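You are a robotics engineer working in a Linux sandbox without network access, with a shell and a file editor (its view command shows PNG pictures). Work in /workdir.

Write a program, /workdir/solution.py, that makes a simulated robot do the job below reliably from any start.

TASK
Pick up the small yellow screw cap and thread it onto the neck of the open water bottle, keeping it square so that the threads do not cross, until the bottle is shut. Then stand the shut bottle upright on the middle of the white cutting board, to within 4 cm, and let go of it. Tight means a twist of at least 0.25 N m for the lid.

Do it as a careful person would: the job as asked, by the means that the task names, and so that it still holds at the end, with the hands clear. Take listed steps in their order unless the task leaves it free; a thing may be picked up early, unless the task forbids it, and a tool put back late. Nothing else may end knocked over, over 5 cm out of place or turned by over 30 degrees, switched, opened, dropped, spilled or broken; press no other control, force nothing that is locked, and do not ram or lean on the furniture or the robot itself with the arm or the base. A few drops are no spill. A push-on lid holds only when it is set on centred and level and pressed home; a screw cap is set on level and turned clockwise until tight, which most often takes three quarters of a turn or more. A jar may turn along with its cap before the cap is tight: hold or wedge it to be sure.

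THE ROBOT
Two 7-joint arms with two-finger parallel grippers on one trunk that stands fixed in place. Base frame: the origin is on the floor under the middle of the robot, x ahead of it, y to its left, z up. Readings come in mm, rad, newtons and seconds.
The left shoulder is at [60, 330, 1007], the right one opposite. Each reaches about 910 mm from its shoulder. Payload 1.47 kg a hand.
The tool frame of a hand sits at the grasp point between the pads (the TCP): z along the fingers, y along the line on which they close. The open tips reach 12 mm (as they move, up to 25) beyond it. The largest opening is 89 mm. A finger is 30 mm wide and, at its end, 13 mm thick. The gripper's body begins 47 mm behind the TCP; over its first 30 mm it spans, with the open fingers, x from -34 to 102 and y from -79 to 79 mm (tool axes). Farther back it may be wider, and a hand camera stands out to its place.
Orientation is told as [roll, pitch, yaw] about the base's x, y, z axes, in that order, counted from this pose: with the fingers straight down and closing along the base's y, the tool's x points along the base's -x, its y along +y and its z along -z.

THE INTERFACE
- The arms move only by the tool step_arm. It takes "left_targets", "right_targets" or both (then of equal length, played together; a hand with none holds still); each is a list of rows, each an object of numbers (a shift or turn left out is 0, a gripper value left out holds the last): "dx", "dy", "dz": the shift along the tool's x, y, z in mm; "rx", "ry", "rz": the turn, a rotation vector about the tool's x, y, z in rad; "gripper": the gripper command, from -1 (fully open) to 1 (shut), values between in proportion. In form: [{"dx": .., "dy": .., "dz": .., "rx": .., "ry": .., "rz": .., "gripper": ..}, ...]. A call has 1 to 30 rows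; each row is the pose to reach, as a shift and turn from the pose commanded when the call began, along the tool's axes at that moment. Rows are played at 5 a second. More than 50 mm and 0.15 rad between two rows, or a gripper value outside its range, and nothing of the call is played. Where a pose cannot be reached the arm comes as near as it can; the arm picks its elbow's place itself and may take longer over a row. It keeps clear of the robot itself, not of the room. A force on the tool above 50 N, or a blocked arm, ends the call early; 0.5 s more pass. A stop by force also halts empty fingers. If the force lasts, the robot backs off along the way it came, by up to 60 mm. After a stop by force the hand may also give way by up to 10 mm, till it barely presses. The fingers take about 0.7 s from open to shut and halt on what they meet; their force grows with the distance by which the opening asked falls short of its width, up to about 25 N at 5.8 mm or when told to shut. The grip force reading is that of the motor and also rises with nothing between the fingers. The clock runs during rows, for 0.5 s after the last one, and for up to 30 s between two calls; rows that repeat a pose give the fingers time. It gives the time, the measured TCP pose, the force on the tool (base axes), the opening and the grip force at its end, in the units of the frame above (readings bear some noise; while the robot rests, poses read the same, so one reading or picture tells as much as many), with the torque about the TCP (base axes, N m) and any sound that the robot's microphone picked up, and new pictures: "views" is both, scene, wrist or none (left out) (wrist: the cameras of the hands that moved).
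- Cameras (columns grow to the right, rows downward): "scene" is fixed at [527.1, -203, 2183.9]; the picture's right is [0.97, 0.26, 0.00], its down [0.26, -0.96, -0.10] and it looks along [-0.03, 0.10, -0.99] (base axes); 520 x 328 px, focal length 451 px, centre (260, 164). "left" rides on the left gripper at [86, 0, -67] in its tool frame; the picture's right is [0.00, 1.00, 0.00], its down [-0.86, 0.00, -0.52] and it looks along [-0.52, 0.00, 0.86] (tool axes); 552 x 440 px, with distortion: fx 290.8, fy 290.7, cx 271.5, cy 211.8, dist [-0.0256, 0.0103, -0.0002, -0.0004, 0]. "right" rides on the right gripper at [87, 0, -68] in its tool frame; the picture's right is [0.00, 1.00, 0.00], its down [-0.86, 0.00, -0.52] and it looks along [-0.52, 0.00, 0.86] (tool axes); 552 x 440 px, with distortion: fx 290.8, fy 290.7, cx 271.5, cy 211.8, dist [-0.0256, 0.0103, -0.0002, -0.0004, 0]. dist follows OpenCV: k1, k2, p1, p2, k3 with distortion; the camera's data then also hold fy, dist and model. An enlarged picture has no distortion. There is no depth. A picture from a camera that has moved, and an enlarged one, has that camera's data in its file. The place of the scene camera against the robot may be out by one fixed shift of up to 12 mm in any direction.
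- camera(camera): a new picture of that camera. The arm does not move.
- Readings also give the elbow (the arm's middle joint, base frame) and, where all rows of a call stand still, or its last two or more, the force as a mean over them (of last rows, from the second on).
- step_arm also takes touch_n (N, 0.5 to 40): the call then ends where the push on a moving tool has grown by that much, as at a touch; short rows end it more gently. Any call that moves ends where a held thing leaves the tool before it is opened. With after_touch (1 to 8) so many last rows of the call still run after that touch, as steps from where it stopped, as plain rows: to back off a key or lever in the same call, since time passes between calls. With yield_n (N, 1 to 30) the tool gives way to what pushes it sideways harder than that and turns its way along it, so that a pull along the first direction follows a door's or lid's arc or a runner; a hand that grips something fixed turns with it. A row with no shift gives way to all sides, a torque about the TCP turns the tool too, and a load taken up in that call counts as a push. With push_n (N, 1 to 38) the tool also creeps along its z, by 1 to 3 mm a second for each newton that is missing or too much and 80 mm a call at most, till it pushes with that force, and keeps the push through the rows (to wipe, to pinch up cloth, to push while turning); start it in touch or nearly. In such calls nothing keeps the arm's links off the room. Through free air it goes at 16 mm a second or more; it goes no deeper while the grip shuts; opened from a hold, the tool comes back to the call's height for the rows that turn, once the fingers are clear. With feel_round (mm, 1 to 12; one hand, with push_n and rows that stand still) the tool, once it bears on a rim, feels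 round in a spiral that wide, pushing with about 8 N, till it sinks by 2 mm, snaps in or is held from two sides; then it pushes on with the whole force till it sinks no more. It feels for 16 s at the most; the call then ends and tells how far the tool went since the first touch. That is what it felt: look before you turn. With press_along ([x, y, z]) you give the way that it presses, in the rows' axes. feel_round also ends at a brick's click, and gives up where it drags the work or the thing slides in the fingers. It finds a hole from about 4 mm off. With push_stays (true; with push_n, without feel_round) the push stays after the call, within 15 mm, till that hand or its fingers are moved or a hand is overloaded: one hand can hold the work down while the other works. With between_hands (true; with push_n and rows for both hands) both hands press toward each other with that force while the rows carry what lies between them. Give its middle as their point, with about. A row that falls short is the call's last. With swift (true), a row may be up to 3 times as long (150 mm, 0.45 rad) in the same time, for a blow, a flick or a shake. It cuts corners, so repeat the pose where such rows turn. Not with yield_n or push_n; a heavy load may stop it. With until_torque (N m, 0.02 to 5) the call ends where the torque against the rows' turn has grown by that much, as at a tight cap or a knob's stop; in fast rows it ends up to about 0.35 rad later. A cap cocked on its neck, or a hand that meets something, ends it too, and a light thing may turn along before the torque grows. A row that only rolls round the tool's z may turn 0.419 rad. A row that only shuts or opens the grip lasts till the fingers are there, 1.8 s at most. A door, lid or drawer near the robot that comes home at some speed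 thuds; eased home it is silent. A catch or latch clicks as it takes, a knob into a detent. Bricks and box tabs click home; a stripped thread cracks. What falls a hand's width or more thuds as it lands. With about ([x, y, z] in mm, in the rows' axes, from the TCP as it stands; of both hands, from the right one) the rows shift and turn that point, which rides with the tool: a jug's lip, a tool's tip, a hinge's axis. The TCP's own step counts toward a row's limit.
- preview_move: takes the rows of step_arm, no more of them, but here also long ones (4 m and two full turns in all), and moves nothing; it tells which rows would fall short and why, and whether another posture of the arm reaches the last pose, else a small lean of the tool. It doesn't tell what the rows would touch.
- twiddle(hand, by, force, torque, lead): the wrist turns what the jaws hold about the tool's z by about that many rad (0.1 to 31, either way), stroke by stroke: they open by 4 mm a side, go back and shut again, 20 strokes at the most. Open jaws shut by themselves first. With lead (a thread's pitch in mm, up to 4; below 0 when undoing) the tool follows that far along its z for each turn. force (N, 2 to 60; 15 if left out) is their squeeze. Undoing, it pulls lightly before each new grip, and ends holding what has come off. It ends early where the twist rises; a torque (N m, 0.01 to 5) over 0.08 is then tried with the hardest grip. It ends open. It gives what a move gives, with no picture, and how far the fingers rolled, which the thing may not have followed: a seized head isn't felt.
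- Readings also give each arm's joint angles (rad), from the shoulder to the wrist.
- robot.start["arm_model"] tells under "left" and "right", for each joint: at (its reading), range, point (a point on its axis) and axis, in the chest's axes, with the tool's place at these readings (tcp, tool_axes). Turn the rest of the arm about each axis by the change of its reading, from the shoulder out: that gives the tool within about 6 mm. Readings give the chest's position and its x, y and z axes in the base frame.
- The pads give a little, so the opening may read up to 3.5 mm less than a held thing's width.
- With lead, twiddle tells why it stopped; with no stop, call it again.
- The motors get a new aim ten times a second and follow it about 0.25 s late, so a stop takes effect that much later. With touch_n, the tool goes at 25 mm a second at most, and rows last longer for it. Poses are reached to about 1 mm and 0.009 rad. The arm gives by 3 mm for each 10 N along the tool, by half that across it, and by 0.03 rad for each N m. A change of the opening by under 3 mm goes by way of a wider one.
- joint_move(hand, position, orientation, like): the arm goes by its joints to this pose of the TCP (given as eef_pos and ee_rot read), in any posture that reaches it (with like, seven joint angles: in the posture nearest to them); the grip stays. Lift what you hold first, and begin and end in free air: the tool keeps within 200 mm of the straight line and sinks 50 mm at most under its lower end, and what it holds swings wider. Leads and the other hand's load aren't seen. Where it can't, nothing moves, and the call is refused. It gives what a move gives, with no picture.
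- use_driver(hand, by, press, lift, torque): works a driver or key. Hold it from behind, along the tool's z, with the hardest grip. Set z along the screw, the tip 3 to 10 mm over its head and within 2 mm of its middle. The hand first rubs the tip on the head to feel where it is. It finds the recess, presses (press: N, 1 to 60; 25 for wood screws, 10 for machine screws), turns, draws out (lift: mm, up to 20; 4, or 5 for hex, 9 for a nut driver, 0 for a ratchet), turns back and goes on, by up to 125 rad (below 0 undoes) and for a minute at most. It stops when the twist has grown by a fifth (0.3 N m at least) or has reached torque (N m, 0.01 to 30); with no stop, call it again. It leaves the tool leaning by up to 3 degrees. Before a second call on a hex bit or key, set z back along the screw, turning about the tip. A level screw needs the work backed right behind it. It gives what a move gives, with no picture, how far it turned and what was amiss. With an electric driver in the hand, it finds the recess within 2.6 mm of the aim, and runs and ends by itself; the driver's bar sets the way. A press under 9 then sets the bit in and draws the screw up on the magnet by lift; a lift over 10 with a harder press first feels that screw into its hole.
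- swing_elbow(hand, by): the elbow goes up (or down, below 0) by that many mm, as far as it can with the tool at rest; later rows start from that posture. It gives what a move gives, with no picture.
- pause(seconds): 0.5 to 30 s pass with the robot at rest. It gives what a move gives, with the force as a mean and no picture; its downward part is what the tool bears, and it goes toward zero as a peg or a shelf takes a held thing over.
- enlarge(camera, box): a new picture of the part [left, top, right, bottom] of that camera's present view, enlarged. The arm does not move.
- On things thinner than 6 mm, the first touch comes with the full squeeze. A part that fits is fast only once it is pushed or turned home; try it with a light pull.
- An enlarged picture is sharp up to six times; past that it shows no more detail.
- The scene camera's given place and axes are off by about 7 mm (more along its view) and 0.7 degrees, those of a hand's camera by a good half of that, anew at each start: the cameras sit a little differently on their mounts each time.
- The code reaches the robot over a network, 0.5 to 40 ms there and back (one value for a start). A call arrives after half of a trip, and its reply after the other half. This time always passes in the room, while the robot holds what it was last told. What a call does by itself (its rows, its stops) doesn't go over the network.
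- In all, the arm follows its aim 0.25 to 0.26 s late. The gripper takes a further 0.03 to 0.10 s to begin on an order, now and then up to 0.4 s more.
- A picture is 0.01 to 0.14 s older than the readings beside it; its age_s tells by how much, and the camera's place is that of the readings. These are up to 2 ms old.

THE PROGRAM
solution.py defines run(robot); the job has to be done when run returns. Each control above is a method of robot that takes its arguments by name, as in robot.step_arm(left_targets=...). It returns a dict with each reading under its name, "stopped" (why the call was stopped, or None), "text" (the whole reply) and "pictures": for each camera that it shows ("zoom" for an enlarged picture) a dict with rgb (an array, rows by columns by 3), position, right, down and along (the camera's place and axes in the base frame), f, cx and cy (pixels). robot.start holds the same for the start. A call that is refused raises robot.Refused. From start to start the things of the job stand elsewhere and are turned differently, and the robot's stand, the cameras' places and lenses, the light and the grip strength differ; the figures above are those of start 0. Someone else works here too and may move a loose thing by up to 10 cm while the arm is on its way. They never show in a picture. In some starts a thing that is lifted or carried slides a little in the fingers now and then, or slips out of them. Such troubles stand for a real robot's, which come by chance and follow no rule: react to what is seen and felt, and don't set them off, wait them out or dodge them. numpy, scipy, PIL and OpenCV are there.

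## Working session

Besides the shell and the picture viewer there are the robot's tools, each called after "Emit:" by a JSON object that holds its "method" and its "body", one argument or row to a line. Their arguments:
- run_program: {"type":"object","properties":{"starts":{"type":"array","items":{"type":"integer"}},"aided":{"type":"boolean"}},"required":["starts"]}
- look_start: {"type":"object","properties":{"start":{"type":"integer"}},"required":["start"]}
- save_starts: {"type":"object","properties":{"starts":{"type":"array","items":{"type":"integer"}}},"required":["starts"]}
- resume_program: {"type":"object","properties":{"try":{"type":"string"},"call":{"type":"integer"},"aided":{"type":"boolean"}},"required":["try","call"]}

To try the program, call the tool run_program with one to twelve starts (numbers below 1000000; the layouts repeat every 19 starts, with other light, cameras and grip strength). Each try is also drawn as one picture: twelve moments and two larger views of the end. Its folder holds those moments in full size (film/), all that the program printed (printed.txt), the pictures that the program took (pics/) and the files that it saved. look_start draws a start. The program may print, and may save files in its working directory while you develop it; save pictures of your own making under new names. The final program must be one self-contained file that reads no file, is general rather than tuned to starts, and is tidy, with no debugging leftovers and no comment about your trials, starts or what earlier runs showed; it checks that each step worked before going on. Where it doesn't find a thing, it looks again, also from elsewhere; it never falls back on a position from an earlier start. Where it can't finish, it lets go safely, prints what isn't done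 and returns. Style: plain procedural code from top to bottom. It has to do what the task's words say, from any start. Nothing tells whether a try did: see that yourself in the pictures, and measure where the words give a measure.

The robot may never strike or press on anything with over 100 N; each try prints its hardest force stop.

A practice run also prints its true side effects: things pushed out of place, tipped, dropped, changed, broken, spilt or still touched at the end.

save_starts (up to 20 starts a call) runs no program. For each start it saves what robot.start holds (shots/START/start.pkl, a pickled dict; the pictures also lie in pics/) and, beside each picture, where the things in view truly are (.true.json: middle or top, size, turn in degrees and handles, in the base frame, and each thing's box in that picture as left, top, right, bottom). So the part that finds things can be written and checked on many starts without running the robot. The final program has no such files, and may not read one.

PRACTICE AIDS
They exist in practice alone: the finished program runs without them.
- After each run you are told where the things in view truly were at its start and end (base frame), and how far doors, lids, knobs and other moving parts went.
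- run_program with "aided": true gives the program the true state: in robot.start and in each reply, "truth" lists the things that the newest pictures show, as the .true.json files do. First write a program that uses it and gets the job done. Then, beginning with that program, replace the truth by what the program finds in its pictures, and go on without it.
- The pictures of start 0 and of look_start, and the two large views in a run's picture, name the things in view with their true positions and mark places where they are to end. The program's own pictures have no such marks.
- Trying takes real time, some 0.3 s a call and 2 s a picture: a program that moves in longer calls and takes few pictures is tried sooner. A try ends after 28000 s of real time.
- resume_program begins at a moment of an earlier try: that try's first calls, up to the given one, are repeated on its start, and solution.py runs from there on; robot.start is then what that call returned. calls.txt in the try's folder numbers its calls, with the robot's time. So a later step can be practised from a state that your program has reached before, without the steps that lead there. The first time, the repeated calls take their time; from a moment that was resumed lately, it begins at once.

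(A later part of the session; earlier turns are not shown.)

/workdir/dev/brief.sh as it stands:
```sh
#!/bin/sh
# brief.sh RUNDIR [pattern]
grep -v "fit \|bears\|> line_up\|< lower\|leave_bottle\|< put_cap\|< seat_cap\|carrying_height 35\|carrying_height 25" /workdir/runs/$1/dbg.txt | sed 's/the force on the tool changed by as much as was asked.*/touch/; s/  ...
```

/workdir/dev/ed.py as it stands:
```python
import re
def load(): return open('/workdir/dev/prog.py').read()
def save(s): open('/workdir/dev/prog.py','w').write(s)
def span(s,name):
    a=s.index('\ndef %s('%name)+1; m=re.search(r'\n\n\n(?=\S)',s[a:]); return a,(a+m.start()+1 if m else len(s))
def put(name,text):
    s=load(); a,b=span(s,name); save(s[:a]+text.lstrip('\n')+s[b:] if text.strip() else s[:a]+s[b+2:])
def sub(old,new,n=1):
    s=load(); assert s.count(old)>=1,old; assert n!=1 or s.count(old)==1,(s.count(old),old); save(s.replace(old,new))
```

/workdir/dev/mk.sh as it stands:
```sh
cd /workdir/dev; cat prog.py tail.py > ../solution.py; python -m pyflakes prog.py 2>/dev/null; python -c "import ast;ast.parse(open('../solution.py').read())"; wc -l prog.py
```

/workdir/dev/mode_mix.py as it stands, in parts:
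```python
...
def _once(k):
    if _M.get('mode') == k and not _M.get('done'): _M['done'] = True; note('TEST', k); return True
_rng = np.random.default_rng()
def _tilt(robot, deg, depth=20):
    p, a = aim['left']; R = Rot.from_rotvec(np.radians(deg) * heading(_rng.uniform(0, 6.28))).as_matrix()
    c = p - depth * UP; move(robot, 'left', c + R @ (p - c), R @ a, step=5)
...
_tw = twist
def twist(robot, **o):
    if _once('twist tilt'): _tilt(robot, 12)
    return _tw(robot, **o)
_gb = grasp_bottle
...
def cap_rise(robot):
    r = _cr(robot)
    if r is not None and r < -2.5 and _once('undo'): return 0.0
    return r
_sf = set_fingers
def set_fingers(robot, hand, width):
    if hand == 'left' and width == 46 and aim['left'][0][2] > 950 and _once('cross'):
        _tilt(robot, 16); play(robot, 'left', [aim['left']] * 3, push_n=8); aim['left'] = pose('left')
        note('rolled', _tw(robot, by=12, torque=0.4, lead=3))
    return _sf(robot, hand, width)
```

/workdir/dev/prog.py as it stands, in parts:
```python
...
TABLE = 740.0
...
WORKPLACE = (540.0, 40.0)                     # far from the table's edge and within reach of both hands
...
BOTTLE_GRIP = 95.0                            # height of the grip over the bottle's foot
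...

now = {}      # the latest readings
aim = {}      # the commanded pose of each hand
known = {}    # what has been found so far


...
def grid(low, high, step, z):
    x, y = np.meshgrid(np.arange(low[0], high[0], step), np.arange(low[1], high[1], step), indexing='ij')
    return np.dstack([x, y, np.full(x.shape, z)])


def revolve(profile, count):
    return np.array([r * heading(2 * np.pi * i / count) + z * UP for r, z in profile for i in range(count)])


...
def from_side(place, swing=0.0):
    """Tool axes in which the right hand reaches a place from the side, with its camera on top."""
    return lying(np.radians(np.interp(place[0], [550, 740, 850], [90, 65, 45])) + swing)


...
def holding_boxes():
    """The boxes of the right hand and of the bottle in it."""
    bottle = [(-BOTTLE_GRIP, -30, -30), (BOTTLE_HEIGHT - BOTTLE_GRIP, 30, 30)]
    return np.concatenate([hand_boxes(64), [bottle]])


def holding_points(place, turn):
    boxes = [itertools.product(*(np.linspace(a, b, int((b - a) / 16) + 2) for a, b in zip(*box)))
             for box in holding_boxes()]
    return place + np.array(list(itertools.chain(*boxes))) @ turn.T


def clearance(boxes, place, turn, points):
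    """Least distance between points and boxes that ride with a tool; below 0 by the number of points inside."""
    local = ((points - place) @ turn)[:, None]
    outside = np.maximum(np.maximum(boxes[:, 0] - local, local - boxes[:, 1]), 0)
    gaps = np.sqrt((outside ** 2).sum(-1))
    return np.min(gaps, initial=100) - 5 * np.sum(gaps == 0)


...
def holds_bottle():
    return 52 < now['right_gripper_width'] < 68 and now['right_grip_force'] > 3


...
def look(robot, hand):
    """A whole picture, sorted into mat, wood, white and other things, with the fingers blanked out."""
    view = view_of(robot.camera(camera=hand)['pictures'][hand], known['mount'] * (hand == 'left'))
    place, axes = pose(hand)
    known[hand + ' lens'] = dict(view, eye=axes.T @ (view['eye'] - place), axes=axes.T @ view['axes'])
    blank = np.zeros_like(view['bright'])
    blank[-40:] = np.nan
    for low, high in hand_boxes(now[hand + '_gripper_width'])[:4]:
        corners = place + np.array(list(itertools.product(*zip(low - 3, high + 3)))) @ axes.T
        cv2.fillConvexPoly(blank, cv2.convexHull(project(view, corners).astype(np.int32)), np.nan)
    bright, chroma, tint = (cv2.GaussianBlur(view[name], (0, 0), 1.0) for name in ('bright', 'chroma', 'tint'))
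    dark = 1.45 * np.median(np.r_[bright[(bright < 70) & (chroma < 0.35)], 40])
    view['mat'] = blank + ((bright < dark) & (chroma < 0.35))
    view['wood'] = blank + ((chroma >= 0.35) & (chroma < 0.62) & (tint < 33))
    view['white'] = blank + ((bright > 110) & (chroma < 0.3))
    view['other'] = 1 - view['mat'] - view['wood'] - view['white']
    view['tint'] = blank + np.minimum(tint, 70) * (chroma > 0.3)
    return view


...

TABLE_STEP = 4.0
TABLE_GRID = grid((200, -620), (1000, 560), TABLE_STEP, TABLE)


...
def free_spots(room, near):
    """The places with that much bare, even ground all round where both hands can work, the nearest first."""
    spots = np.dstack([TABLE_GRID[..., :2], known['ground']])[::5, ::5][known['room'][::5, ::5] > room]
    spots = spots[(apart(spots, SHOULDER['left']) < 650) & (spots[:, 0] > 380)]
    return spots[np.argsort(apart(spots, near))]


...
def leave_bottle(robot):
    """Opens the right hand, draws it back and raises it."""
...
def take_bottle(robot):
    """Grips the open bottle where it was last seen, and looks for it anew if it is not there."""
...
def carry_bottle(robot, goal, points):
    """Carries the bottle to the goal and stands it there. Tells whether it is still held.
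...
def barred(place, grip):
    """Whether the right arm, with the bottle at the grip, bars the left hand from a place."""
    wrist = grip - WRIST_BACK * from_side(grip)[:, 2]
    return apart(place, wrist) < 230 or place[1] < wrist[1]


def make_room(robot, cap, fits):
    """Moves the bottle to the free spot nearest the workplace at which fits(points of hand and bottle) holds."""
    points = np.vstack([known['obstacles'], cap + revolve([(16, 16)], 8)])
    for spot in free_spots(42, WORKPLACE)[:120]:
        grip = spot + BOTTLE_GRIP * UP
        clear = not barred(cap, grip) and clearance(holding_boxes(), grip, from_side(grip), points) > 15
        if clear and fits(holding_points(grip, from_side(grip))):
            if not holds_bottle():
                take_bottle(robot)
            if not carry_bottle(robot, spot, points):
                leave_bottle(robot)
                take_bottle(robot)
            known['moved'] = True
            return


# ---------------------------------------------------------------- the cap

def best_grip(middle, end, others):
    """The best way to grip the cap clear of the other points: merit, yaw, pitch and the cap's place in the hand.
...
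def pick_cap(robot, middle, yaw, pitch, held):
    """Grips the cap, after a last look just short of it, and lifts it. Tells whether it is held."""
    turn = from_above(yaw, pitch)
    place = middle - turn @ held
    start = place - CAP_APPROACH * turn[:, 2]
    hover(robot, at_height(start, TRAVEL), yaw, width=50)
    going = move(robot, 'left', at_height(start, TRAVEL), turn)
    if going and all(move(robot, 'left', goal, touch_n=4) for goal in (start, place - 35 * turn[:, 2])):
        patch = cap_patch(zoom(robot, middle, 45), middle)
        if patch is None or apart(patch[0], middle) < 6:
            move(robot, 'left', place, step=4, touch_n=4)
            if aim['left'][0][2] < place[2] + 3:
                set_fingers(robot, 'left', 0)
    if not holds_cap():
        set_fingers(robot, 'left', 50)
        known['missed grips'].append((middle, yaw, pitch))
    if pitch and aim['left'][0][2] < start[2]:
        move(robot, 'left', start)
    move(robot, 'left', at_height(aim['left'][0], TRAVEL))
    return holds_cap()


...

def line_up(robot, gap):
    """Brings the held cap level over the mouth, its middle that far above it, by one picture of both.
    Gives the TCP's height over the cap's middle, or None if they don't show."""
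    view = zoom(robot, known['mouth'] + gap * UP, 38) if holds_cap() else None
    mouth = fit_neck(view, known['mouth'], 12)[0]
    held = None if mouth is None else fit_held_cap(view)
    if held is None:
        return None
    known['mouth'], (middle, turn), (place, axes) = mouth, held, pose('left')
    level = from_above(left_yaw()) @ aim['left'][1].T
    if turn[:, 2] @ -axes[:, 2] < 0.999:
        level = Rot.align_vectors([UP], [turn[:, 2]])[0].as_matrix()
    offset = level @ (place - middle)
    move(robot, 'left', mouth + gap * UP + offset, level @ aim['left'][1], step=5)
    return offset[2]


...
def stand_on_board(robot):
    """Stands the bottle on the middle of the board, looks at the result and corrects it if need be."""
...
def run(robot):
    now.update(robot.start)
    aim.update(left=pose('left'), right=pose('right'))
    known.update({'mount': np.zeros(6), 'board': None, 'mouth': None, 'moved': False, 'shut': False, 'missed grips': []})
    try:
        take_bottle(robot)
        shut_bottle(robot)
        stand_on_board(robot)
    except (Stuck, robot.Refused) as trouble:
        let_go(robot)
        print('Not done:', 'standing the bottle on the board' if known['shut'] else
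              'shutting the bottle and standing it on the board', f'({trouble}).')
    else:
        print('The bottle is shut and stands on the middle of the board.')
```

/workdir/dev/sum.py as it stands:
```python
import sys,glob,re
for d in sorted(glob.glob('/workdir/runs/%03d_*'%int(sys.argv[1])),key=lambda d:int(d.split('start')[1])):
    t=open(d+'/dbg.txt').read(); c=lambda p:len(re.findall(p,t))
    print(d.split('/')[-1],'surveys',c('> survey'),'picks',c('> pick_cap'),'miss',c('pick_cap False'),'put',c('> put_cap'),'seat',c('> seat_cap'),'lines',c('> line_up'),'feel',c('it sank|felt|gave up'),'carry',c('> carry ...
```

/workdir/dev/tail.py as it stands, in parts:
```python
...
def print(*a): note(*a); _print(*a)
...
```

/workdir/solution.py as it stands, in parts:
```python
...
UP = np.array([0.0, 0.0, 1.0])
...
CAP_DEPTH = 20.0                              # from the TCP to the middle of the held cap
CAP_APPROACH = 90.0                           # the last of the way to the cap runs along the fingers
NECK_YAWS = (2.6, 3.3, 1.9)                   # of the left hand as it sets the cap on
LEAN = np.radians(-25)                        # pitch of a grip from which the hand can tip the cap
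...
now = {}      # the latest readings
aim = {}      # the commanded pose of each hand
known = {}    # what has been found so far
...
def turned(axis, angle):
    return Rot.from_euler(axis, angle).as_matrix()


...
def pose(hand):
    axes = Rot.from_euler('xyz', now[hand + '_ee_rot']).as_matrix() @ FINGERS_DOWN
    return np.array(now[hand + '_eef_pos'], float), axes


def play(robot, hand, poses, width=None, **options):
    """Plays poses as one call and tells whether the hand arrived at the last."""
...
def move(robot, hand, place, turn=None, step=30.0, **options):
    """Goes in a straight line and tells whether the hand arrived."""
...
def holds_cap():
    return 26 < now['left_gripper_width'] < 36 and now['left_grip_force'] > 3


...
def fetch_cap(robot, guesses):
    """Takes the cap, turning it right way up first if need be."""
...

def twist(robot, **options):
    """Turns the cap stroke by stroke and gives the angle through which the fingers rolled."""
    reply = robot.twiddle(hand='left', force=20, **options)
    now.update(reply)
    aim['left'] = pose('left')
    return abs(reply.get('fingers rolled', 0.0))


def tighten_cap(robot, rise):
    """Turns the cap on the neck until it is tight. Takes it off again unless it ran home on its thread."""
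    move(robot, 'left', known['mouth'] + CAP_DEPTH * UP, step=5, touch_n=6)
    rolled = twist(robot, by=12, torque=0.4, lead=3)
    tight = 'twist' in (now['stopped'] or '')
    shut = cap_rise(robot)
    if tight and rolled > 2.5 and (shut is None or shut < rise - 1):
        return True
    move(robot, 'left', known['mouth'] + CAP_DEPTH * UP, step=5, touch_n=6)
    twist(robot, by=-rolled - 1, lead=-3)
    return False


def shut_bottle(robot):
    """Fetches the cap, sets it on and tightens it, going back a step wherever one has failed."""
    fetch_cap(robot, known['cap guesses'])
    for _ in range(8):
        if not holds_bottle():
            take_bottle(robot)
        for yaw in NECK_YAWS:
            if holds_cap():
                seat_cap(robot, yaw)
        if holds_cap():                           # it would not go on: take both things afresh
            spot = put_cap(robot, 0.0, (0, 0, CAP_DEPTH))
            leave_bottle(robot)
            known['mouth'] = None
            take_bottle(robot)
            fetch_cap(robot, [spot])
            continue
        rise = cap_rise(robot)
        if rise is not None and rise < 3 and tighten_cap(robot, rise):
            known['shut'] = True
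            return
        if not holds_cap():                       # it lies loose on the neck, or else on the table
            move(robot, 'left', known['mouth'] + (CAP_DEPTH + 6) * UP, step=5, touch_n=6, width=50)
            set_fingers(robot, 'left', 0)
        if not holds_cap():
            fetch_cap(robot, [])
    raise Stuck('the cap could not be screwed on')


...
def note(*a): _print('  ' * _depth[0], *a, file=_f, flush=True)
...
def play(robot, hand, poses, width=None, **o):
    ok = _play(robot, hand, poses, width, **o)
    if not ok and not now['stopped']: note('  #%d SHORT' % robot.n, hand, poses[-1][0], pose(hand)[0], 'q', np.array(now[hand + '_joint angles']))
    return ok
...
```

```bash
cd /workdir; for s in 144 145 146 149; do echo == $s; sh dev/brief.sh 031_start$s 190 | awk '/TEST/{p=1} p{print} /tighten_cap True/{exit}' | grep -v "cap_patch" | head -26; done
```

```text
== 144
 TEST undo
 [true] lid [542. 42. 960.] tilt 0
 #69 twiddle left [541.9, 42.3, 983.2] w 31.7 F [0.1, -0.3, -0.1] it has come off its thread and is still held ['fingers rolled: -5.463']
 < tighten_cap False
 > seat_cap (2.60) t187
 [true] lid [541. 42. 982.] tilt 0
 [true] lid [540. 41. 976.] tilt 0
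 < line_up 24.39
 [true] lid [539. 41. 966.] tilt 0
 < line_up 23.93
 < line_up 24.04
 [true] lid [540. 41. 955.] tilt 0
 #78 step_arm left [540.3, 40.2, 978.9] w 31.7 F [0.4, 0.3, 1.8] stopped in row 11 (left hand): touch
 < cap_rise -0.22
 > tighten_cap (-0.22) t203
 [true] lid [540. 40. 952.] tilt 0
 #84 twiddle left [540.3, 41.2, 972.6] w 47.7 F [-0.5, 0.0, -0.9] the twist at the wrist rose to the torque asked for ['fingers rolled: 4.643']
 < cap_rise -3.04
 < tighten_cap True
== 145
 TEST cross
 [true] lid [537. 39. 955.] tilt 2
 [true] water bottle [538. 42. 849.] tilt 1
 [true] lid [539. 41. 952.] tilt 0
 #63 twiddle left [541.6, 36.9, 967.5] w 48.2 F [-0.4, 0.0, 0.6] the twist at the wrist rose to the torque asked for ['fingers rolled: 4.294']
 rolled 4.294
 < cap_rise -4.04
 > tighten_cap (-4.04) t160
 #69 twiddle left [538.0, 41.5, 975.3] w 47.4 F [-0.5, -0.4, 0.1] the twist at the wrist rose to the torque asked for ['fingers rolled: 0.035']
 < cap_rise -4.14
 #74 twiddle left [538.7, 40.8, 975.1] w 47.7 F [0.1, 1.0, -1.1] ['fingers rolled: -1.03']
 < tighten_cap False
 > seat_cap (2.60) t197
 [true] water bottle [540. 45. 860.] tilt 1
 [true] lid [537. 43. 964.] tilt 1
 #77 SHORT left [ 538.41 41.17 1005. ] [536.8 43. 992.6] q [ 0.74 0.29 -0.24 1.6 0.07 1.26 0.98]
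 [true] water bottle [539. 40. 849.] tilt 1
 [true] lid [538. 38. 953.] tilt 1
 #78 step_arm left [541.2, 37.7, 1028.5] w 0.0 F [-1.1, -0.7, -2.2] stopped in row 10 (left hand): the held thing left the tool; the commanded pose is now the []
 < line_up None
 < cap_rise -3.52
 > tighten_cap (-3.52) t201
 #82 twiddle left [537.3, 40.1, 977.2] w 47.3 F [0.1, -0.1, -0.1] the twist at the wrist rose to the torque asked for ['fingers rolled: 0.035']
 < cap_rise -3.72
 #87 twiddle left [537.9, 39.1, 977.0] w 47.6 F [0.6, 0.3, 0.2] ['fingers rolled: -1.03']
 < tighten_cap False
== 146
 TEST cross
 [true] lid [501. 18. 952.] tilt 1
 #63 twiddle left [504.3, 15.8, 967.7] w 46.9 F [0.4, -0.8, 0.1] the twist at the wrist rose to the torque asked for ['fingers rolled: 4.555']
 rolled 4.555
 < cap_rise -3.52
 > tighten_cap (-3.52) t182
 #69 twiddle left [498.6, 20.1, 975.0] w 47.6 F [-1.2, 0.1, -0.3] the twist at the wrist rose to the torque asked for ['fingers rolled: 0.017']
 < cap_rise -3.29
 #74 twiddle left [498.7, 19.0, 975.5] w 47.3 F [0.6, -0.1, 0.3] ['fingers rolled: -1.012']
 < tighten_cap False
 > seat_cap (2.60) t220
 #77 step_arm left [498.1, 18.9, 1007.9] w 0.2 F [0.8, 0.5, -0.2] stopped in row 2 (left hand): the held thing left the tool; the commanded pose is now the []
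 < line_up None
 < cap_rise -2.71
 > tighten_cap (-2.71) t224
 #82 twiddle left [500.1, 19.8, 975.9] w 48.0 F [-1.1, -0.6, -0.5] the twist at the wrist rose to the torque asked for ['fingers rolled: 0.716']
 < cap_rise -3.69
 #87 twiddle left [500.6, 17.7, 977.1] w 47.7 F [0.7, 0.3, -0.4] ['fingers rolled: -1.71']
 < tighten_cap False
 > seat_cap (2.60) t264
 [true] water bottle [501. 22. 857.] tilt 1
 [true] lid [499. 22. 962.] tilt 1
 #90 SHORT left [ 500.16 20.41 1005. ] [499.2 23.3 989.5] q [ 0.46 0.21 0.16 1.71 -0.04 1.23 1.81]
 [true] water bottle [502. 22. 866.] tilt 2
 [true] lid [498. 23. 969.] tilt 3
 < line_up None
== 149
 TEST cross
 [true] water bottle [443. 251. 849.] tilt 0
 [true] lid [444. 250. 952.] tilt 0
 #78 twiddle left [440.8, 252.9, 962.2] w 47.2 F [-1.5, -1.0, 0.3] the twist at the wrist rose to the torque asked for ['fingers rolled: 4.712']
 rolled 4.712
 < cap_rise -3.00
 > tighten_cap (-3.00) t186
 #84 twiddle left [443.7, 251.4, 975.5] w 47.9 F [0.0, -0.6, -0.1] the twist at the wrist rose to the torque asked for ['fingers rolled: 0.035']
 < cap_rise -3.09
 #89 twiddle left [444.1, 250.2, 975.2] w 47.9 F [0.4, -0.3, 0.2] ['fingers rolled: -1.03']
 < tighten_cap False
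 > seat_cap (2.60) t222
 [true] water bottle [444. 252. 869.] tilt 0
 [true] lid [444. 252. 974.] tilt 0
 < line_up None
 > seat_cap (3.30) t226
 < line_up None
 > seat_cap (1.90) t228
 [true] water bottle [444. 249. 863.] tilt 0
 [true] lid [444. 249. 966.] tilt 0
 #97 step_arm left [445.3, 250.5, 1008.4] w 0.0 F [-0.5, 0.9, 0.5] stopped in row 10 (left hand): the held thing left the tool; the commanded pose is now the []
 < line_up None
 < cap_rise 6.89
 > seat_cap (2.60) t236
 [true] water bottle [444. 252. 882.] tilt 1
 [true] lid [444. 251. 986.] tilt 1
```

```bash
cd /workdir; python - <<'EOF'
import glob,re,numpy as np
A=[]
for f in glob.glob('runs/02[0-6]_*/dbg.txt')+glob.glob('runs/030_*/dbg.txt')+glob.glob('runs/01[5-9]_*/dbg.txt'):
    t=open(f).read()
    for m in re.finditer(r'> tighten_cap \((\S+)\).*?rolled: (\S+?)\'.*?< cap_rise (\S+)',t,re.S):
        try: A.append([float(x) for x in m.groups()])
        except: print(f,m.groups())
A=np.array(A); print(len(A)); print(np.percentile(A,[0,5,25,50,75,95,100],axis=0))
EOF
```

```text
runs/019_start10/dbg.txt ('-9.41', '12.008', 'None')
50
[[-0.96    4.259  -4.27  ]
 [-0.8055  4.3174 -4.103 ]
 [-0.5675  4.451  -3.78  ]
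 [-0.37    4.5465 -3.645 ]
 [-0.1275  4.6775 -3.43  ]
 [ 0.2265  4.73   -3.19  ]
 [ 0.51    4.73   -2.59  ]]
```

```bash
cd /workdir; python - <<'EOF'
import sys; sys.path.insert(0,'dev')
from ed import *
put('twist','''
def twist(robot, **options):
    """Goes down round the cap, turns it stroke by stroke and gives the angle through which the fingers rolled."""
    move(robot, 'left', known['mouth'] + CAP_DEPTH * UP, step=5, touch_n=6)
    reply = robot.twiddle(hand='left', force=20, **options)
    now.update(reply)
    aim['left'] = pose('left')
    return abs(reply.get('fingers rolled', 0.0))
''')
put('tighten_cap','''
def tighten_cap(robot, rise):
    """Turns the cap on the neck until it is tight. Takes it off again unless it ran home on its thread."""
    rolled = twist(robot, by=12, torque=CLOSING_TORQUE, lead=THREAD_LEAD)
    tight = 'twist' in (now['stopped'] or '')
    shut = cap_rise(robot)
    ran_down = rolled > 2.5 and (shut is None or shut < rise - 1)
    if tight and (ran_down or (shut is not None and shut < CAP_HOME)):
        return True
    twist(robot, by=-9, lead=-THREAD_LEAD)
    return False
''')
sub("""        if rise is not None and rise < 3 and tighten_cap(robot, rise):
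            known['shut'] = True
            return
        if not holds_cap():                       # it lies loose on the neck, or else on the table
            move(robot, 'left', known['mouth'] + (CAP_DEPTH + 6) * UP, step=5, touch_n=6, width=50)
            set_fingers(robot, 'left', 0)
        if not holds_cap():
            fetch_cap(robot, [])
""","""        if rise is None or rise > 3:              # it lies askew on the neck, or else on the table
            move(robot, 'left', known['mouth'] + (CAP_DEPTH + 6) * UP, step=5, touch_n=6)
            set_fingers(robot, 'left', 0)
            if not holds_cap():
                fetch_cap(robot, [])
        elif tighten_cap(robot, rise):
            known['shut'] = True
            return
""")
sub("NECK_YAWS = (","""CAP_HOME = -2.3                               # a cap that has run home has its middle lower than this, from the mouth
THREAD_LEAD = 3.0
CLOSING_TORQUE = 0.4                          # N m: well over tight, well under the twist at which the pads slip
NECK_YAWS = (""")
EOF
python - <<'EOF'
s=open('/workdir/dev/mode_mix.py').read()
s=s.replace("""        _tilt(robot, 16); play(robot, 'left', [aim['left']] * 3, push_n=8); aim['left'] = pose('left')
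        note('rolled', _tw(robot, by=12, torque=0.4, lead=3))""","""        _tilt(robot, _rng.uniform(15, 28)); play(robot, 'left', [aim['left']] * 3, push_n=8); aim['left'] = pose('left')
        p, a = aim['left']; c = p + 20 * a[:, 2]
        for k in range(1, 15):
            R = turned('z', -0.12 * k)
            if not play(robot, 'left', [(c + R @ (p - c), R @ a)], until_torque=0.3): break
        _sf(robot, hand, width); move(robot, 'left', aim['left'][0] + 30 * UP); return""")
s=s.replace("    if _once('twist tilt'): _tilt(robot, 12)\n","    if _once('short'): o['by'] = _rng.uniform(1, 4)\n")
s=s.replace("_once('undo'): return 0.0","_once('undo'): return 0.0")
open('/workdir/dev/mode_mix.py','w').write(s)
EOF
sh dev/mk.sh; echo "MODES = ['undo','cross','cross','short','cross','short']" >> solution.py; cat dev/mode_mix.py >> solution.py
```

```text
1014 prog.py
```

Emit:
{"method": "run_program", "body": {
  "starts": [144,145,146,147,148,149],
  "aided": true
}}

```text
start 144: the program ran to its end; ended at 291 s after 110 calls; force stops 0; side effects: none; picture: runs/032_start144/film.png
truly, at the start (base frame, mm): water bottle middle [481.0, 163.0, 848.0], turned 102.0 degrees; board top [506.0, -214.0, 751.0], turned 2.0 degrees; plastic board middle [506.0, -214.0, 745.0], turned 2.0 degrees
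truly, at the end (base frame, mm): water bottle middle [504.0, -215.0, 857.0], turned 104.0 degrees; board top [506.0, -214.0, 751.0], turned 2.0 degrees; lid middle [504.0, -215.0, 961.0], turned -115.0 degrees; part-peeled melon middle [784.0, 205.0, 794.0], turned 157.0 degrees; tool rest middle [791.0, 21.0, 761.0], turned -179.0 degrees; data lead plug middle [706.0, 395.0, 745.0], turned -179.0 degrees; plastic board middle [506.0, -214.0, 745.0], turned 2.0 degrees; lead sleeve middle [645.0, 433.0, 745.0], turned -177.0 degrees; power lead plug middle [723.0, 418.0, 745.0], turned 157.0 degrees; red lead middle [685.0, 430.0, 745.0]
mode undo True
The bottle is shut and stands on the middle of the board.

start 145: the program ran to its end; ended at 226 s after 107 calls; force stops 0; side effects: none; picture: runs/032_start145/film.png
truly, at the start (base frame, mm): water bottle middle [509.0, 244.0, 848.0], turned -72.0 degrees; board top [630.0, -200.0, 752.0], turned -90.0 degrees
truly, at the end (base frame, mm): water bottle middle [633.0, -200.0, 858.0], turned -86.0 degrees; board top [630.0, -200.0, 752.0], turned -90.0 degrees; lid middle [633.0, -201.0, 962.0], turned 149.0 degrees; part-peeled melon middle [734.0, 205.0, 794.0], turned 157.0 degrees; tool rest middle [741.0, 22.0, 761.0], turned -179.0 degrees; data lead plug middle [656.0, 395.0, 745.0], turned -179.0 degrees; power lead plug middle [673.0, 418.0, 745.0], turned 157.0 degrees; red lead middle [635.0, 430.0, 745.0]; lead sleeve middle [595.0, 433.0, 745.0], turned -177.0 degrees
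mode cross True
The bottle is shut and stands on the middle of the board.

start 146: the program ran to its end; ended at 248 s after 108 calls; force stops 0; side effects: none; picture: runs/032_start146/film.png
truly, at the start (base frame, mm): water bottle middle [406.0, -221.0, 846.0], turned -112.0 degrees; board top [630.0, -250.0, 752.0], turned -90.0 degrees; lid middle [600.0, 100.0, 748.0], turned 180.0 degrees; plastic board middle [630.0, -250.0, 746.0], turned -90.0 degrees
truly, at the end (base frame, mm): water bottle middle [631.0, -256.0, 858.0], turned -116.0 degrees; board top [630.0, -250.0, 752.0], turned -90.0 degrees; lid middle [631.0, -257.0, 962.0], turned 143.0 degrees; part-peeled melon middle [734.0, 155.0, 794.0], turned 157.0 degrees; data lead plug middle [656.0, 345.0, 745.0], turned -179.0 degrees; power lead plug middle [673.0, 368.0, 745.0], turned 157.0 degrees; red lead middle [635.0, 380.0, 745.0]; tool rest middle [741.0, -29.0, 761.0], turned -179.0 degrees; lead sleeve middle [595.0, 383.0, 745.0], turned -177.0 degrees; plastic board middle [630.0, -250.0, 746.0], turned -90.0 degrees
mode cross True
The bottle is shut and stands on the middle of the board.

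start 147: the program ran to its end; ended at 261 s after 93 calls; force stops 0; side effects: none; picture: runs/032_start147/film.png
truly, at the start (base frame, mm): water bottle middle [479.0, 107.0, 848.0], turned 103.0 degrees; board top [691.0, -157.0, 751.0], turned 2.0 degrees
truly, at the end (base frame, mm): water bottle middle [686.0, -156.0, 857.0], turned 88.0 degrees; board top [691.0, -157.0, 751.0], turned 2.0 degrees; part-peeled melon middle [784.0, 255.0, 794.0], turned 157.0 degrees; lid middle [686.0, -156.0, 961.0], turned -42.0 degrees; tool rest middle [791.0, 72.0, 761.0], turned -179.0 degrees; data lead plug middle [706.0, 445.0, 745.0], turned -179.0 degrees
mode short True
The bottle is shut and stands on the middle of the board.

start 148: the program ran to its end; ended at 373 s after 164 calls; force stops 0; side effects: none; picture: runs/032_start148/film.png
truly, at the start (base frame, mm): water bottle middle [444.0, 114.0, 848.0], turned 35.0 degrees; board top [612.0, -278.0, 751.0], turned -4.0 degrees
truly, at the end (base frame, mm): water bottle middle [612.0, -273.0, 857.0], turned 37.0 degrees; board top [612.0, -278.0, 751.0], turned -4.0 degrees; lid middle [612.0, -273.0, 961.0], turned 153.0 degrees; part-peeled melon middle [684.0, 155.0, 794.0], turned 157.0 degrees; data lead plug middle [606.0, 345.0, 745.0], turned -179.0 degrees; tool rest middle [691.0, -29.0, 761.0], turned -179.0 degrees; power lead plug middle [623.0, 368.0, 745.0], turned 157.0 degrees; red lead middle [585.0, 380.0, 745.0]; lead sleeve middle [545.0, 383.0, 745.0], turned -177.0 degrees; plastic board middle [612.0, -278.0, 745.0], turned -4.0 degrees
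mode cross True
The bottle is shut and stands on the middle of the board.

start 149: the program ran to its end; ended at 368 s after 146 calls; force stops 0; side effects: none; picture: runs/032_start149/film.png
truly, at the start (base frame, mm): water bottle middle [440.0, 260.0, 848.0], turned -64.0 degrees; board top [647.0, -211.0, 751.0], turned 163.0 degrees
truly, at the end (base frame, mm): water bottle middle [649.0, -212.0, 857.0], turned -88.0 degrees; board top [647.0, -211.0, 751.0], turned 163.0 degrees; lid middle [649.0, -212.0, 961.0], turned 148.0 degrees; part-peeled melon middle [734.0, 205.0, 794.0], turned 157.0 degrees; tool rest middle [741.0, 21.0, 761.0], turned -179.0 degrees; data lead plug middle [659.0, 395.0, 745.0], turned -180.0 degrees; power lead plug middle [673.0, 418.0, 745.0], turned 157.0 degrees; red lead middle [635.0, 430.0, 745.0]; lead sleeve middle [595.0, 433.0, 745.0], turned -177.0 degrees
mode short True
The bottle is shut and stands on the middle of the board.
```

```bash
cd /workdir; python dev/sum.py 32; for s in 145 148 149; do echo == $s; sh dev/brief.sh 032_start$s 170 | awk '/> fetch_cap/{p=1} p{print} /tighten_cap True/{exit}' | grep -v "cap_patch\|line_up [0-9]\|< survey\|< make_room\|< fetch_cap\|< take_b" | grep -v "true. lid.*\(9[6-8][0-9].\] tilt [012]$\)" | tail -n 42 | cut -c1-135 | if [ $s = 145 ]; then tail -12; else cat; fi; done
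```

```text
032_start144 surveys 2 picks 1 miss 0 put 0 seat 2 lines 6 feel 0 carry 2 legs 2 grasp 1 short 0 left tool 0 | The bottle is shut and stands on the middle of the board.  end t 291.0
032_start145 surveys 2 picks 1 miss 0 put 0 seat 1 lines 3 feel 0 carry 2 legs 2 grasp 1 short 0 left tool 0 | The bottle is shut and stands on the middle of the board.  end t 225.7
032_start146 surveys 2 picks 1 miss 0 put 0 seat 1 lines 3 feel 1 carry 2 legs 2 grasp 1 short 0 left tool 0 | The bottle is shut and stands on the middle of the board.  end t 248.4
032_start147 surveys 2 picks 1 miss 0 put 0 seat 1 lines 3 feel 0 carry 1 legs 1 grasp 1 short 0 left tool 0 | The bottle is shut and stands on the middle of the board.  end t 261.1
032_start148 surveys 2 picks 3 miss 2 put 0 seat 1 lines 3 feel 0 carry 4 legs 4 grasp 3 short 0 left tool 0 | The bottle is shut and stands on the middle of the board.  end t 372.5
032_start149 surveys 2 picks 2 miss 0 put 1 seat 2 lines 6 feel 0 carry 2 legs 2 grasp 2 short 0 left tool 0 | The bottle is shut and stands on the middle of the board.  end t 367.8
== 145
 < pick_cap True
 > seat_cap (2.60) t115
 [true] lid [540. 41. 955.] tilt 1
 #60 step_arm left [539.3, 41.7, 975.1] w 31.2 F [0.0, 1.3, 0.3] stopped in row 11 (left hand): touch
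 TEST cross
 [true] water bottle [540. 40. 848.] tilt 0
 < cap_rise -1.78
 > tighten_cap (-1.78) t145
 [true] lid [540. 41. 952.] tilt 0
 #82 twiddle left [539.8, 40.4, 972.5] w 47.6 F [-0.4, 0.3, 0.2] the twist at the wrist rose to the torque asked for ['fingers rolled: 
 < cap_rise -3.72
 < tighten_cap True
== 148
 < carry_bottle False
 > take_bottle () t92
 > grasp_bottle () t92
 < grasp_bottle True
 > pick_cap ([549.72 98.92 748.4 ], 3.95, -0.44, (3, 0, 25)) t116
 #57 step_arm left [569.6, 119.4, 815.3] w 50.1 F [-0.8, 0.3, 1.1] stopped in row 2 (left hand): touch
 < pick_cap False
 > examine_cap ([549.72 98.92 748.4 ]) t135
 < examine_cap ([549.4 99.03 748.4 ], [0. 0. 1.])
 > make_room ([549.4 99.03 748.4 ], <function fetch_cap.<locals>.<lambda> at) t136
 > carry_bottle ([540. -20. 742.], arr(1495, 3)) t136
 [true] water bottle [473. 72. 873.] tilt 0
 [true] water bottle [485. 58. 849.] tilt 0
 #65 step_arm right [483.5, 59.6, 862.7] w 63.4 F [0.4, 0.3, -0.2] stopped in row 1 (right hand): touch
 < carry_bottle False
 > take_bottle () t166
 > grasp_bottle () t166
 < grasp_bottle True
 > pick_cap ([549.4 99.03 748.4 ], 3.95, -0.44, (3, 0, 25)) t189
 #87 step_arm left [568.3, 119.4, 814.9] w 50.1 F [0.1, 1.0, 1.2] stopped in row 2 (left hand): touch
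 < pick_cap False
 > examine_cap ([549.4 99.03 748.4 ]) t209
 < examine_cap ([549.41 98.81 748.4 ], [0. 0. 1.])
 > make_room ([549.41 98.81 748.4 ], <function fetch_cap.<locals>.<lambda> at) t210
 > carry_bottle ([540. -20. 742.], arr(1495, 3)) t210
 [true] water bottle [484. 59. 873.] tilt 0
 [true] water bottle [540. -21. 873.] tilt 0
 [true] water bottle [541. -22. 850.] tilt 0
 #97 step_arm right [539.7, -19.9, 838.3] w 58.7 F [-0.6, 0.7, -4.4] stopped in row 3 (right hand): touch
 < carry_bottle True
 > pick_cap ([549.41 98.81 748.4 ], 4.55, 0.00, (0, 0, 20.00)) t240
 < pick_cap True
 > seat_cap (2.60) t262
 [true] lid [540. -21. 955.] tilt 0
 #116 step_arm left [538.5, -20.0, 972.1] w 31.3 F [0.0, -0.2, 0.0] stopped in row 11 (left hand): touch
 TEST cross
 < cap_rise -1.23
 > tighten_cap (-1.23) t295
 [true] lid [540. -21. 952.] tilt 0
 #139 twiddle left [540.6, -21.3, 971.1] w 47.7 F [0.6, 0.2, 0.4] the twist at the wrist rose to the torque asked for ['fingers rolled:
 < cap_rise -3.61
 < tighten_cap True
== 149
 [true] water bottle [442. 262. 872.] tilt 0
 [true] water bottle [454. 235. 849.] tilt 0
 #39 step_arm right [452.7, 235.2, 862.4] w 64.4 F [0.2, 1.1, -0.2] stopped in row 2 (right hand): touch
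 < carry_bottle False
 > take_bottle () t91
 > grasp_bottle () t91
 < grasp_bottle True
 > pick_cap ([599.49 148.78 748.4 ], 4.75, 0.44, (-3, 0, 25)) t114
 [true] lid [600. 112. 831.] tilt 0
 < pick_cap True
 > put_cap (0.44, (-3, 0, 25)) t138
 [true] lid [578. 244. 981.] tilt 25
 [true] lid [557. 390. 981.] tilt 25
 [true] lid [560. 380. 919.] tilt 1
 [true] lid [561. 377. 769.] tilt 1
 [true] lid [560. 379. 750.] tilt 1
 #69 step_arm left [557.6, 387.7, 774.1] w 31.3 F [-1.2, 0.1, 1.1] stopped in row 16 (left hand): touch
 > examine_cap ([560. 380. 754.]) t165
 < examine_cap ([560.02 379.39 748.4 ], [0. 0. 1.])
 > pick_cap ([560.02 379.39 748.4 ], 0.35, 0.00, (0, 0, 20.00)) t171
 [true] lid [560. 379. 990.] tilt 1
 < pick_cap True
 > seat_cap (2.60) t198
 [true] lid [454. 236. 957.] tilt 0
 #92 step_arm left [454.0, 235.6, 973.1] w 31.3 F [-0.2, -1.1, 0.7] stopped in row 8 (left hand): touch
 < cap_rise 0.06
 > tighten_cap (0.06) t213
 TEST short
 #98 twiddle left [453.9, 234.5, 973.9] w 47.5 F [-1.0, 0.1, 0.4] ['fingers rolled: 1.117']
 < cap_rise -0.62
 #103 twiddle left [452.8, 234.1, 980.8] w 31.7 F [0.4, -0.2, -0.3] it has come off its thread and is still held ['fingers rolled: -3.8
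 < tighten_cap False
 > seat_cap (2.60) t240
 [true] lid [ 453. 234. 1101.] tilt 0
 #114 step_arm left [452.9, 235.0, 980.3] w 31.3 F [-0.5, 0.7, 1.8] stopped in row 6 (left hand): touch
 [true] lid [453. 237. 955.] tilt 0
 < cap_rise -0.48
 > tighten_cap (-0.48) t275
 [true] lid [454. 233. 952.] tilt 0
 #121 twiddle left [453.1, 234.0, 969.6] w 47.6 F [-0.5, -0.5, 0.1] the twist at the wrist rose to the torque asked for ['fingers rolle
 < cap_rise -3.69
 < tighten_cap True
```

```bash
cd /workdir; python - <<'EOF'
import sys; sys.path.insert(0,'dev')
from ed import *
put('make_room','''
def make_room(robot, cap, fits):
    """Moves the bottle to the free spot nearest the workplace at which fits(points of hand and bottle) holds."""
    points = np.vstack([known['obstacles'], cap + revolve([(16, 16)], 8)])
    for spot in free_spots(42, WORKPLACE)[:120]:
        grip = spot + BOTTLE_GRIP * UP
        clear = not barred(cap, grip) and clearance(holding_boxes(), grip, from_side(grip), points) > 15
        if clear and fits(holding_points(grip, from_side(grip))):
            break
    else:
        return
    known['moved'] = True
    for _ in range(4):
        if not holds_bottle():
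            take_bottle(robot)
        if carry_bottle(robot, spot, points):
            return
        leave_bottle(robot)
''')
EOF
grep -n "known\[" dev/prog.py | grep -o "known\[[^]]*\]" | sort | uniq -c; awk 'length>120{print FILENAME": "NR": "length}' dev/prog.py; grep -n "def stand_on_board" -A18 dev/prog.py
```

```text
      2 known['board yaw']
      6 known['board']
      4 known['bottle guesses']
      3 known['cap guesses']
      5 known['ground']
      1 known['left lens']
      2 known['missed grips']
      4 known['mount']
     22 known['mouth']
      2 known['moved']
     11 known['obstacles']
      2 known['room']
      4 known['shut']
      1 known[hand + ' lens']
dev/prog.py: 1007: 121
977:def stand_on_board(robot):
978-    """Stands the bottle on the middle of the board, looks at the result and corrects it if need be."""
979-    for attempt in range(4):
980-        if known['board'] is not None and holds_bottle():
981-            carry_bottle(robot, known['board'], known['obstacles'])
982-        leave_bottle(robot)
983-        if survey(robot, attempt) and known['bottle guesses']:
984-            seen = known['bottle guesses'][0]
985-            if apart(seen, known['mouth']) > 18:
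986-                known['mouth'] = seen
987-            if apart(known['mouth'], known['board']) < 20:
988-                return
989-            grasp_bottle(robot)
990-    raise Stuck('the bottle could not be stood on the middle of the board')
991-
992-
993-def let_go(robot):
994-    """Sets down what the hands hold and takes them clear."""
995-    with contextlib.suppress(Stuck, robot.Refused):
```

```bash
cd /workdir; python - <<'EOF'
import sys; sys.path.insert(0,'dev')
from ed import *
sub("""    for attempt in range(4):
        if known['board'] is not None""","""    for attempt in range(7):
        if known['board'] is not None""")
sub("""now = {}      # the latest readings
aim = {}      # the commanded pose of each hand
known = {}    # what has been found so far
""","""NOTHING_KNOWN = {
    'mount': np.zeros(6),       # shift and turn of the left camera from its given pose
    'lens': None,               # the left camera in the tool frame
    'ground': None,             # height of the ground at each cell of TABLE_GRID
    'room': None,               # radius of the bare, even ground round each cell
    'obstacles': None,          # points of the things that stand on the mat
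    'board': None,              # middle of the board's top
    'board yaw': None,
    'bottle guesses': (),       # places at which the mouth may be
    'cap guesses': (),
    'missed grips': (),         # place, yaw and pitch of the grips that did not get the cap
    'mouth': None,              # middle of the bottle's mouth
    'moved': False,             # whether the bottle has been taken toward the workplace
    'shut': False,
}

now = {}      # the latest readings
aim = {}      # the commanded pose of each hand
known = {}    # what has been found so far
""")
sub("""    known.update({'mount': np.zeros(6), 'board': None, 'mouth': None, 'moved': False, 'shut': False, 'missed grips': []})
""","""    known.update(NOTHING_KNOWN)
""")
sub("known['missed grips'].append((middle, yaw, pitch))","known['missed grips'] += ((middle, yaw, pitch),)")
sub("""    known[hand + ' lens'] = dict(view, eye=axes.T @ (view['eye'] - place), axes=axes.T @ view['axes'])
""","""    if hand == 'left':
        known['lens'] = dict(view, eye=axes.T @ (view['eye'] - place), axes=axes.T @ view['axes'])
""")
sub("known['left lens']","known['lens']")
sub("\ndef line_up(","\n# ---------------------------------------------------------------- shutting the bottle\n\ndef line_up(")
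sub("\ndef stand_on_board(","\n# ---------------------------------------------------------------- finishing\n\ndef stand_on_board(")
sub("""# ---------------------------------------------------------------- the cap
""","""# ---------------------------------------------------------------- fetching the cap
""")
sub("""TABLE_STEP = 4.0
TABLE_GRID = grid((200, -620), (1000, 560), TABLE_STEP, TABLE)
""","""TABLE_STEP = 4.0
TABLE_GRID = grid((200, -620), (1000, 560), TABLE_STEP, TABLE)
""")
EOF
sh dev/mk.sh;  awk 'length>120{print FILENAME": "NR": "length}' dev/prog.py
```

```text
1038 prog.py
```

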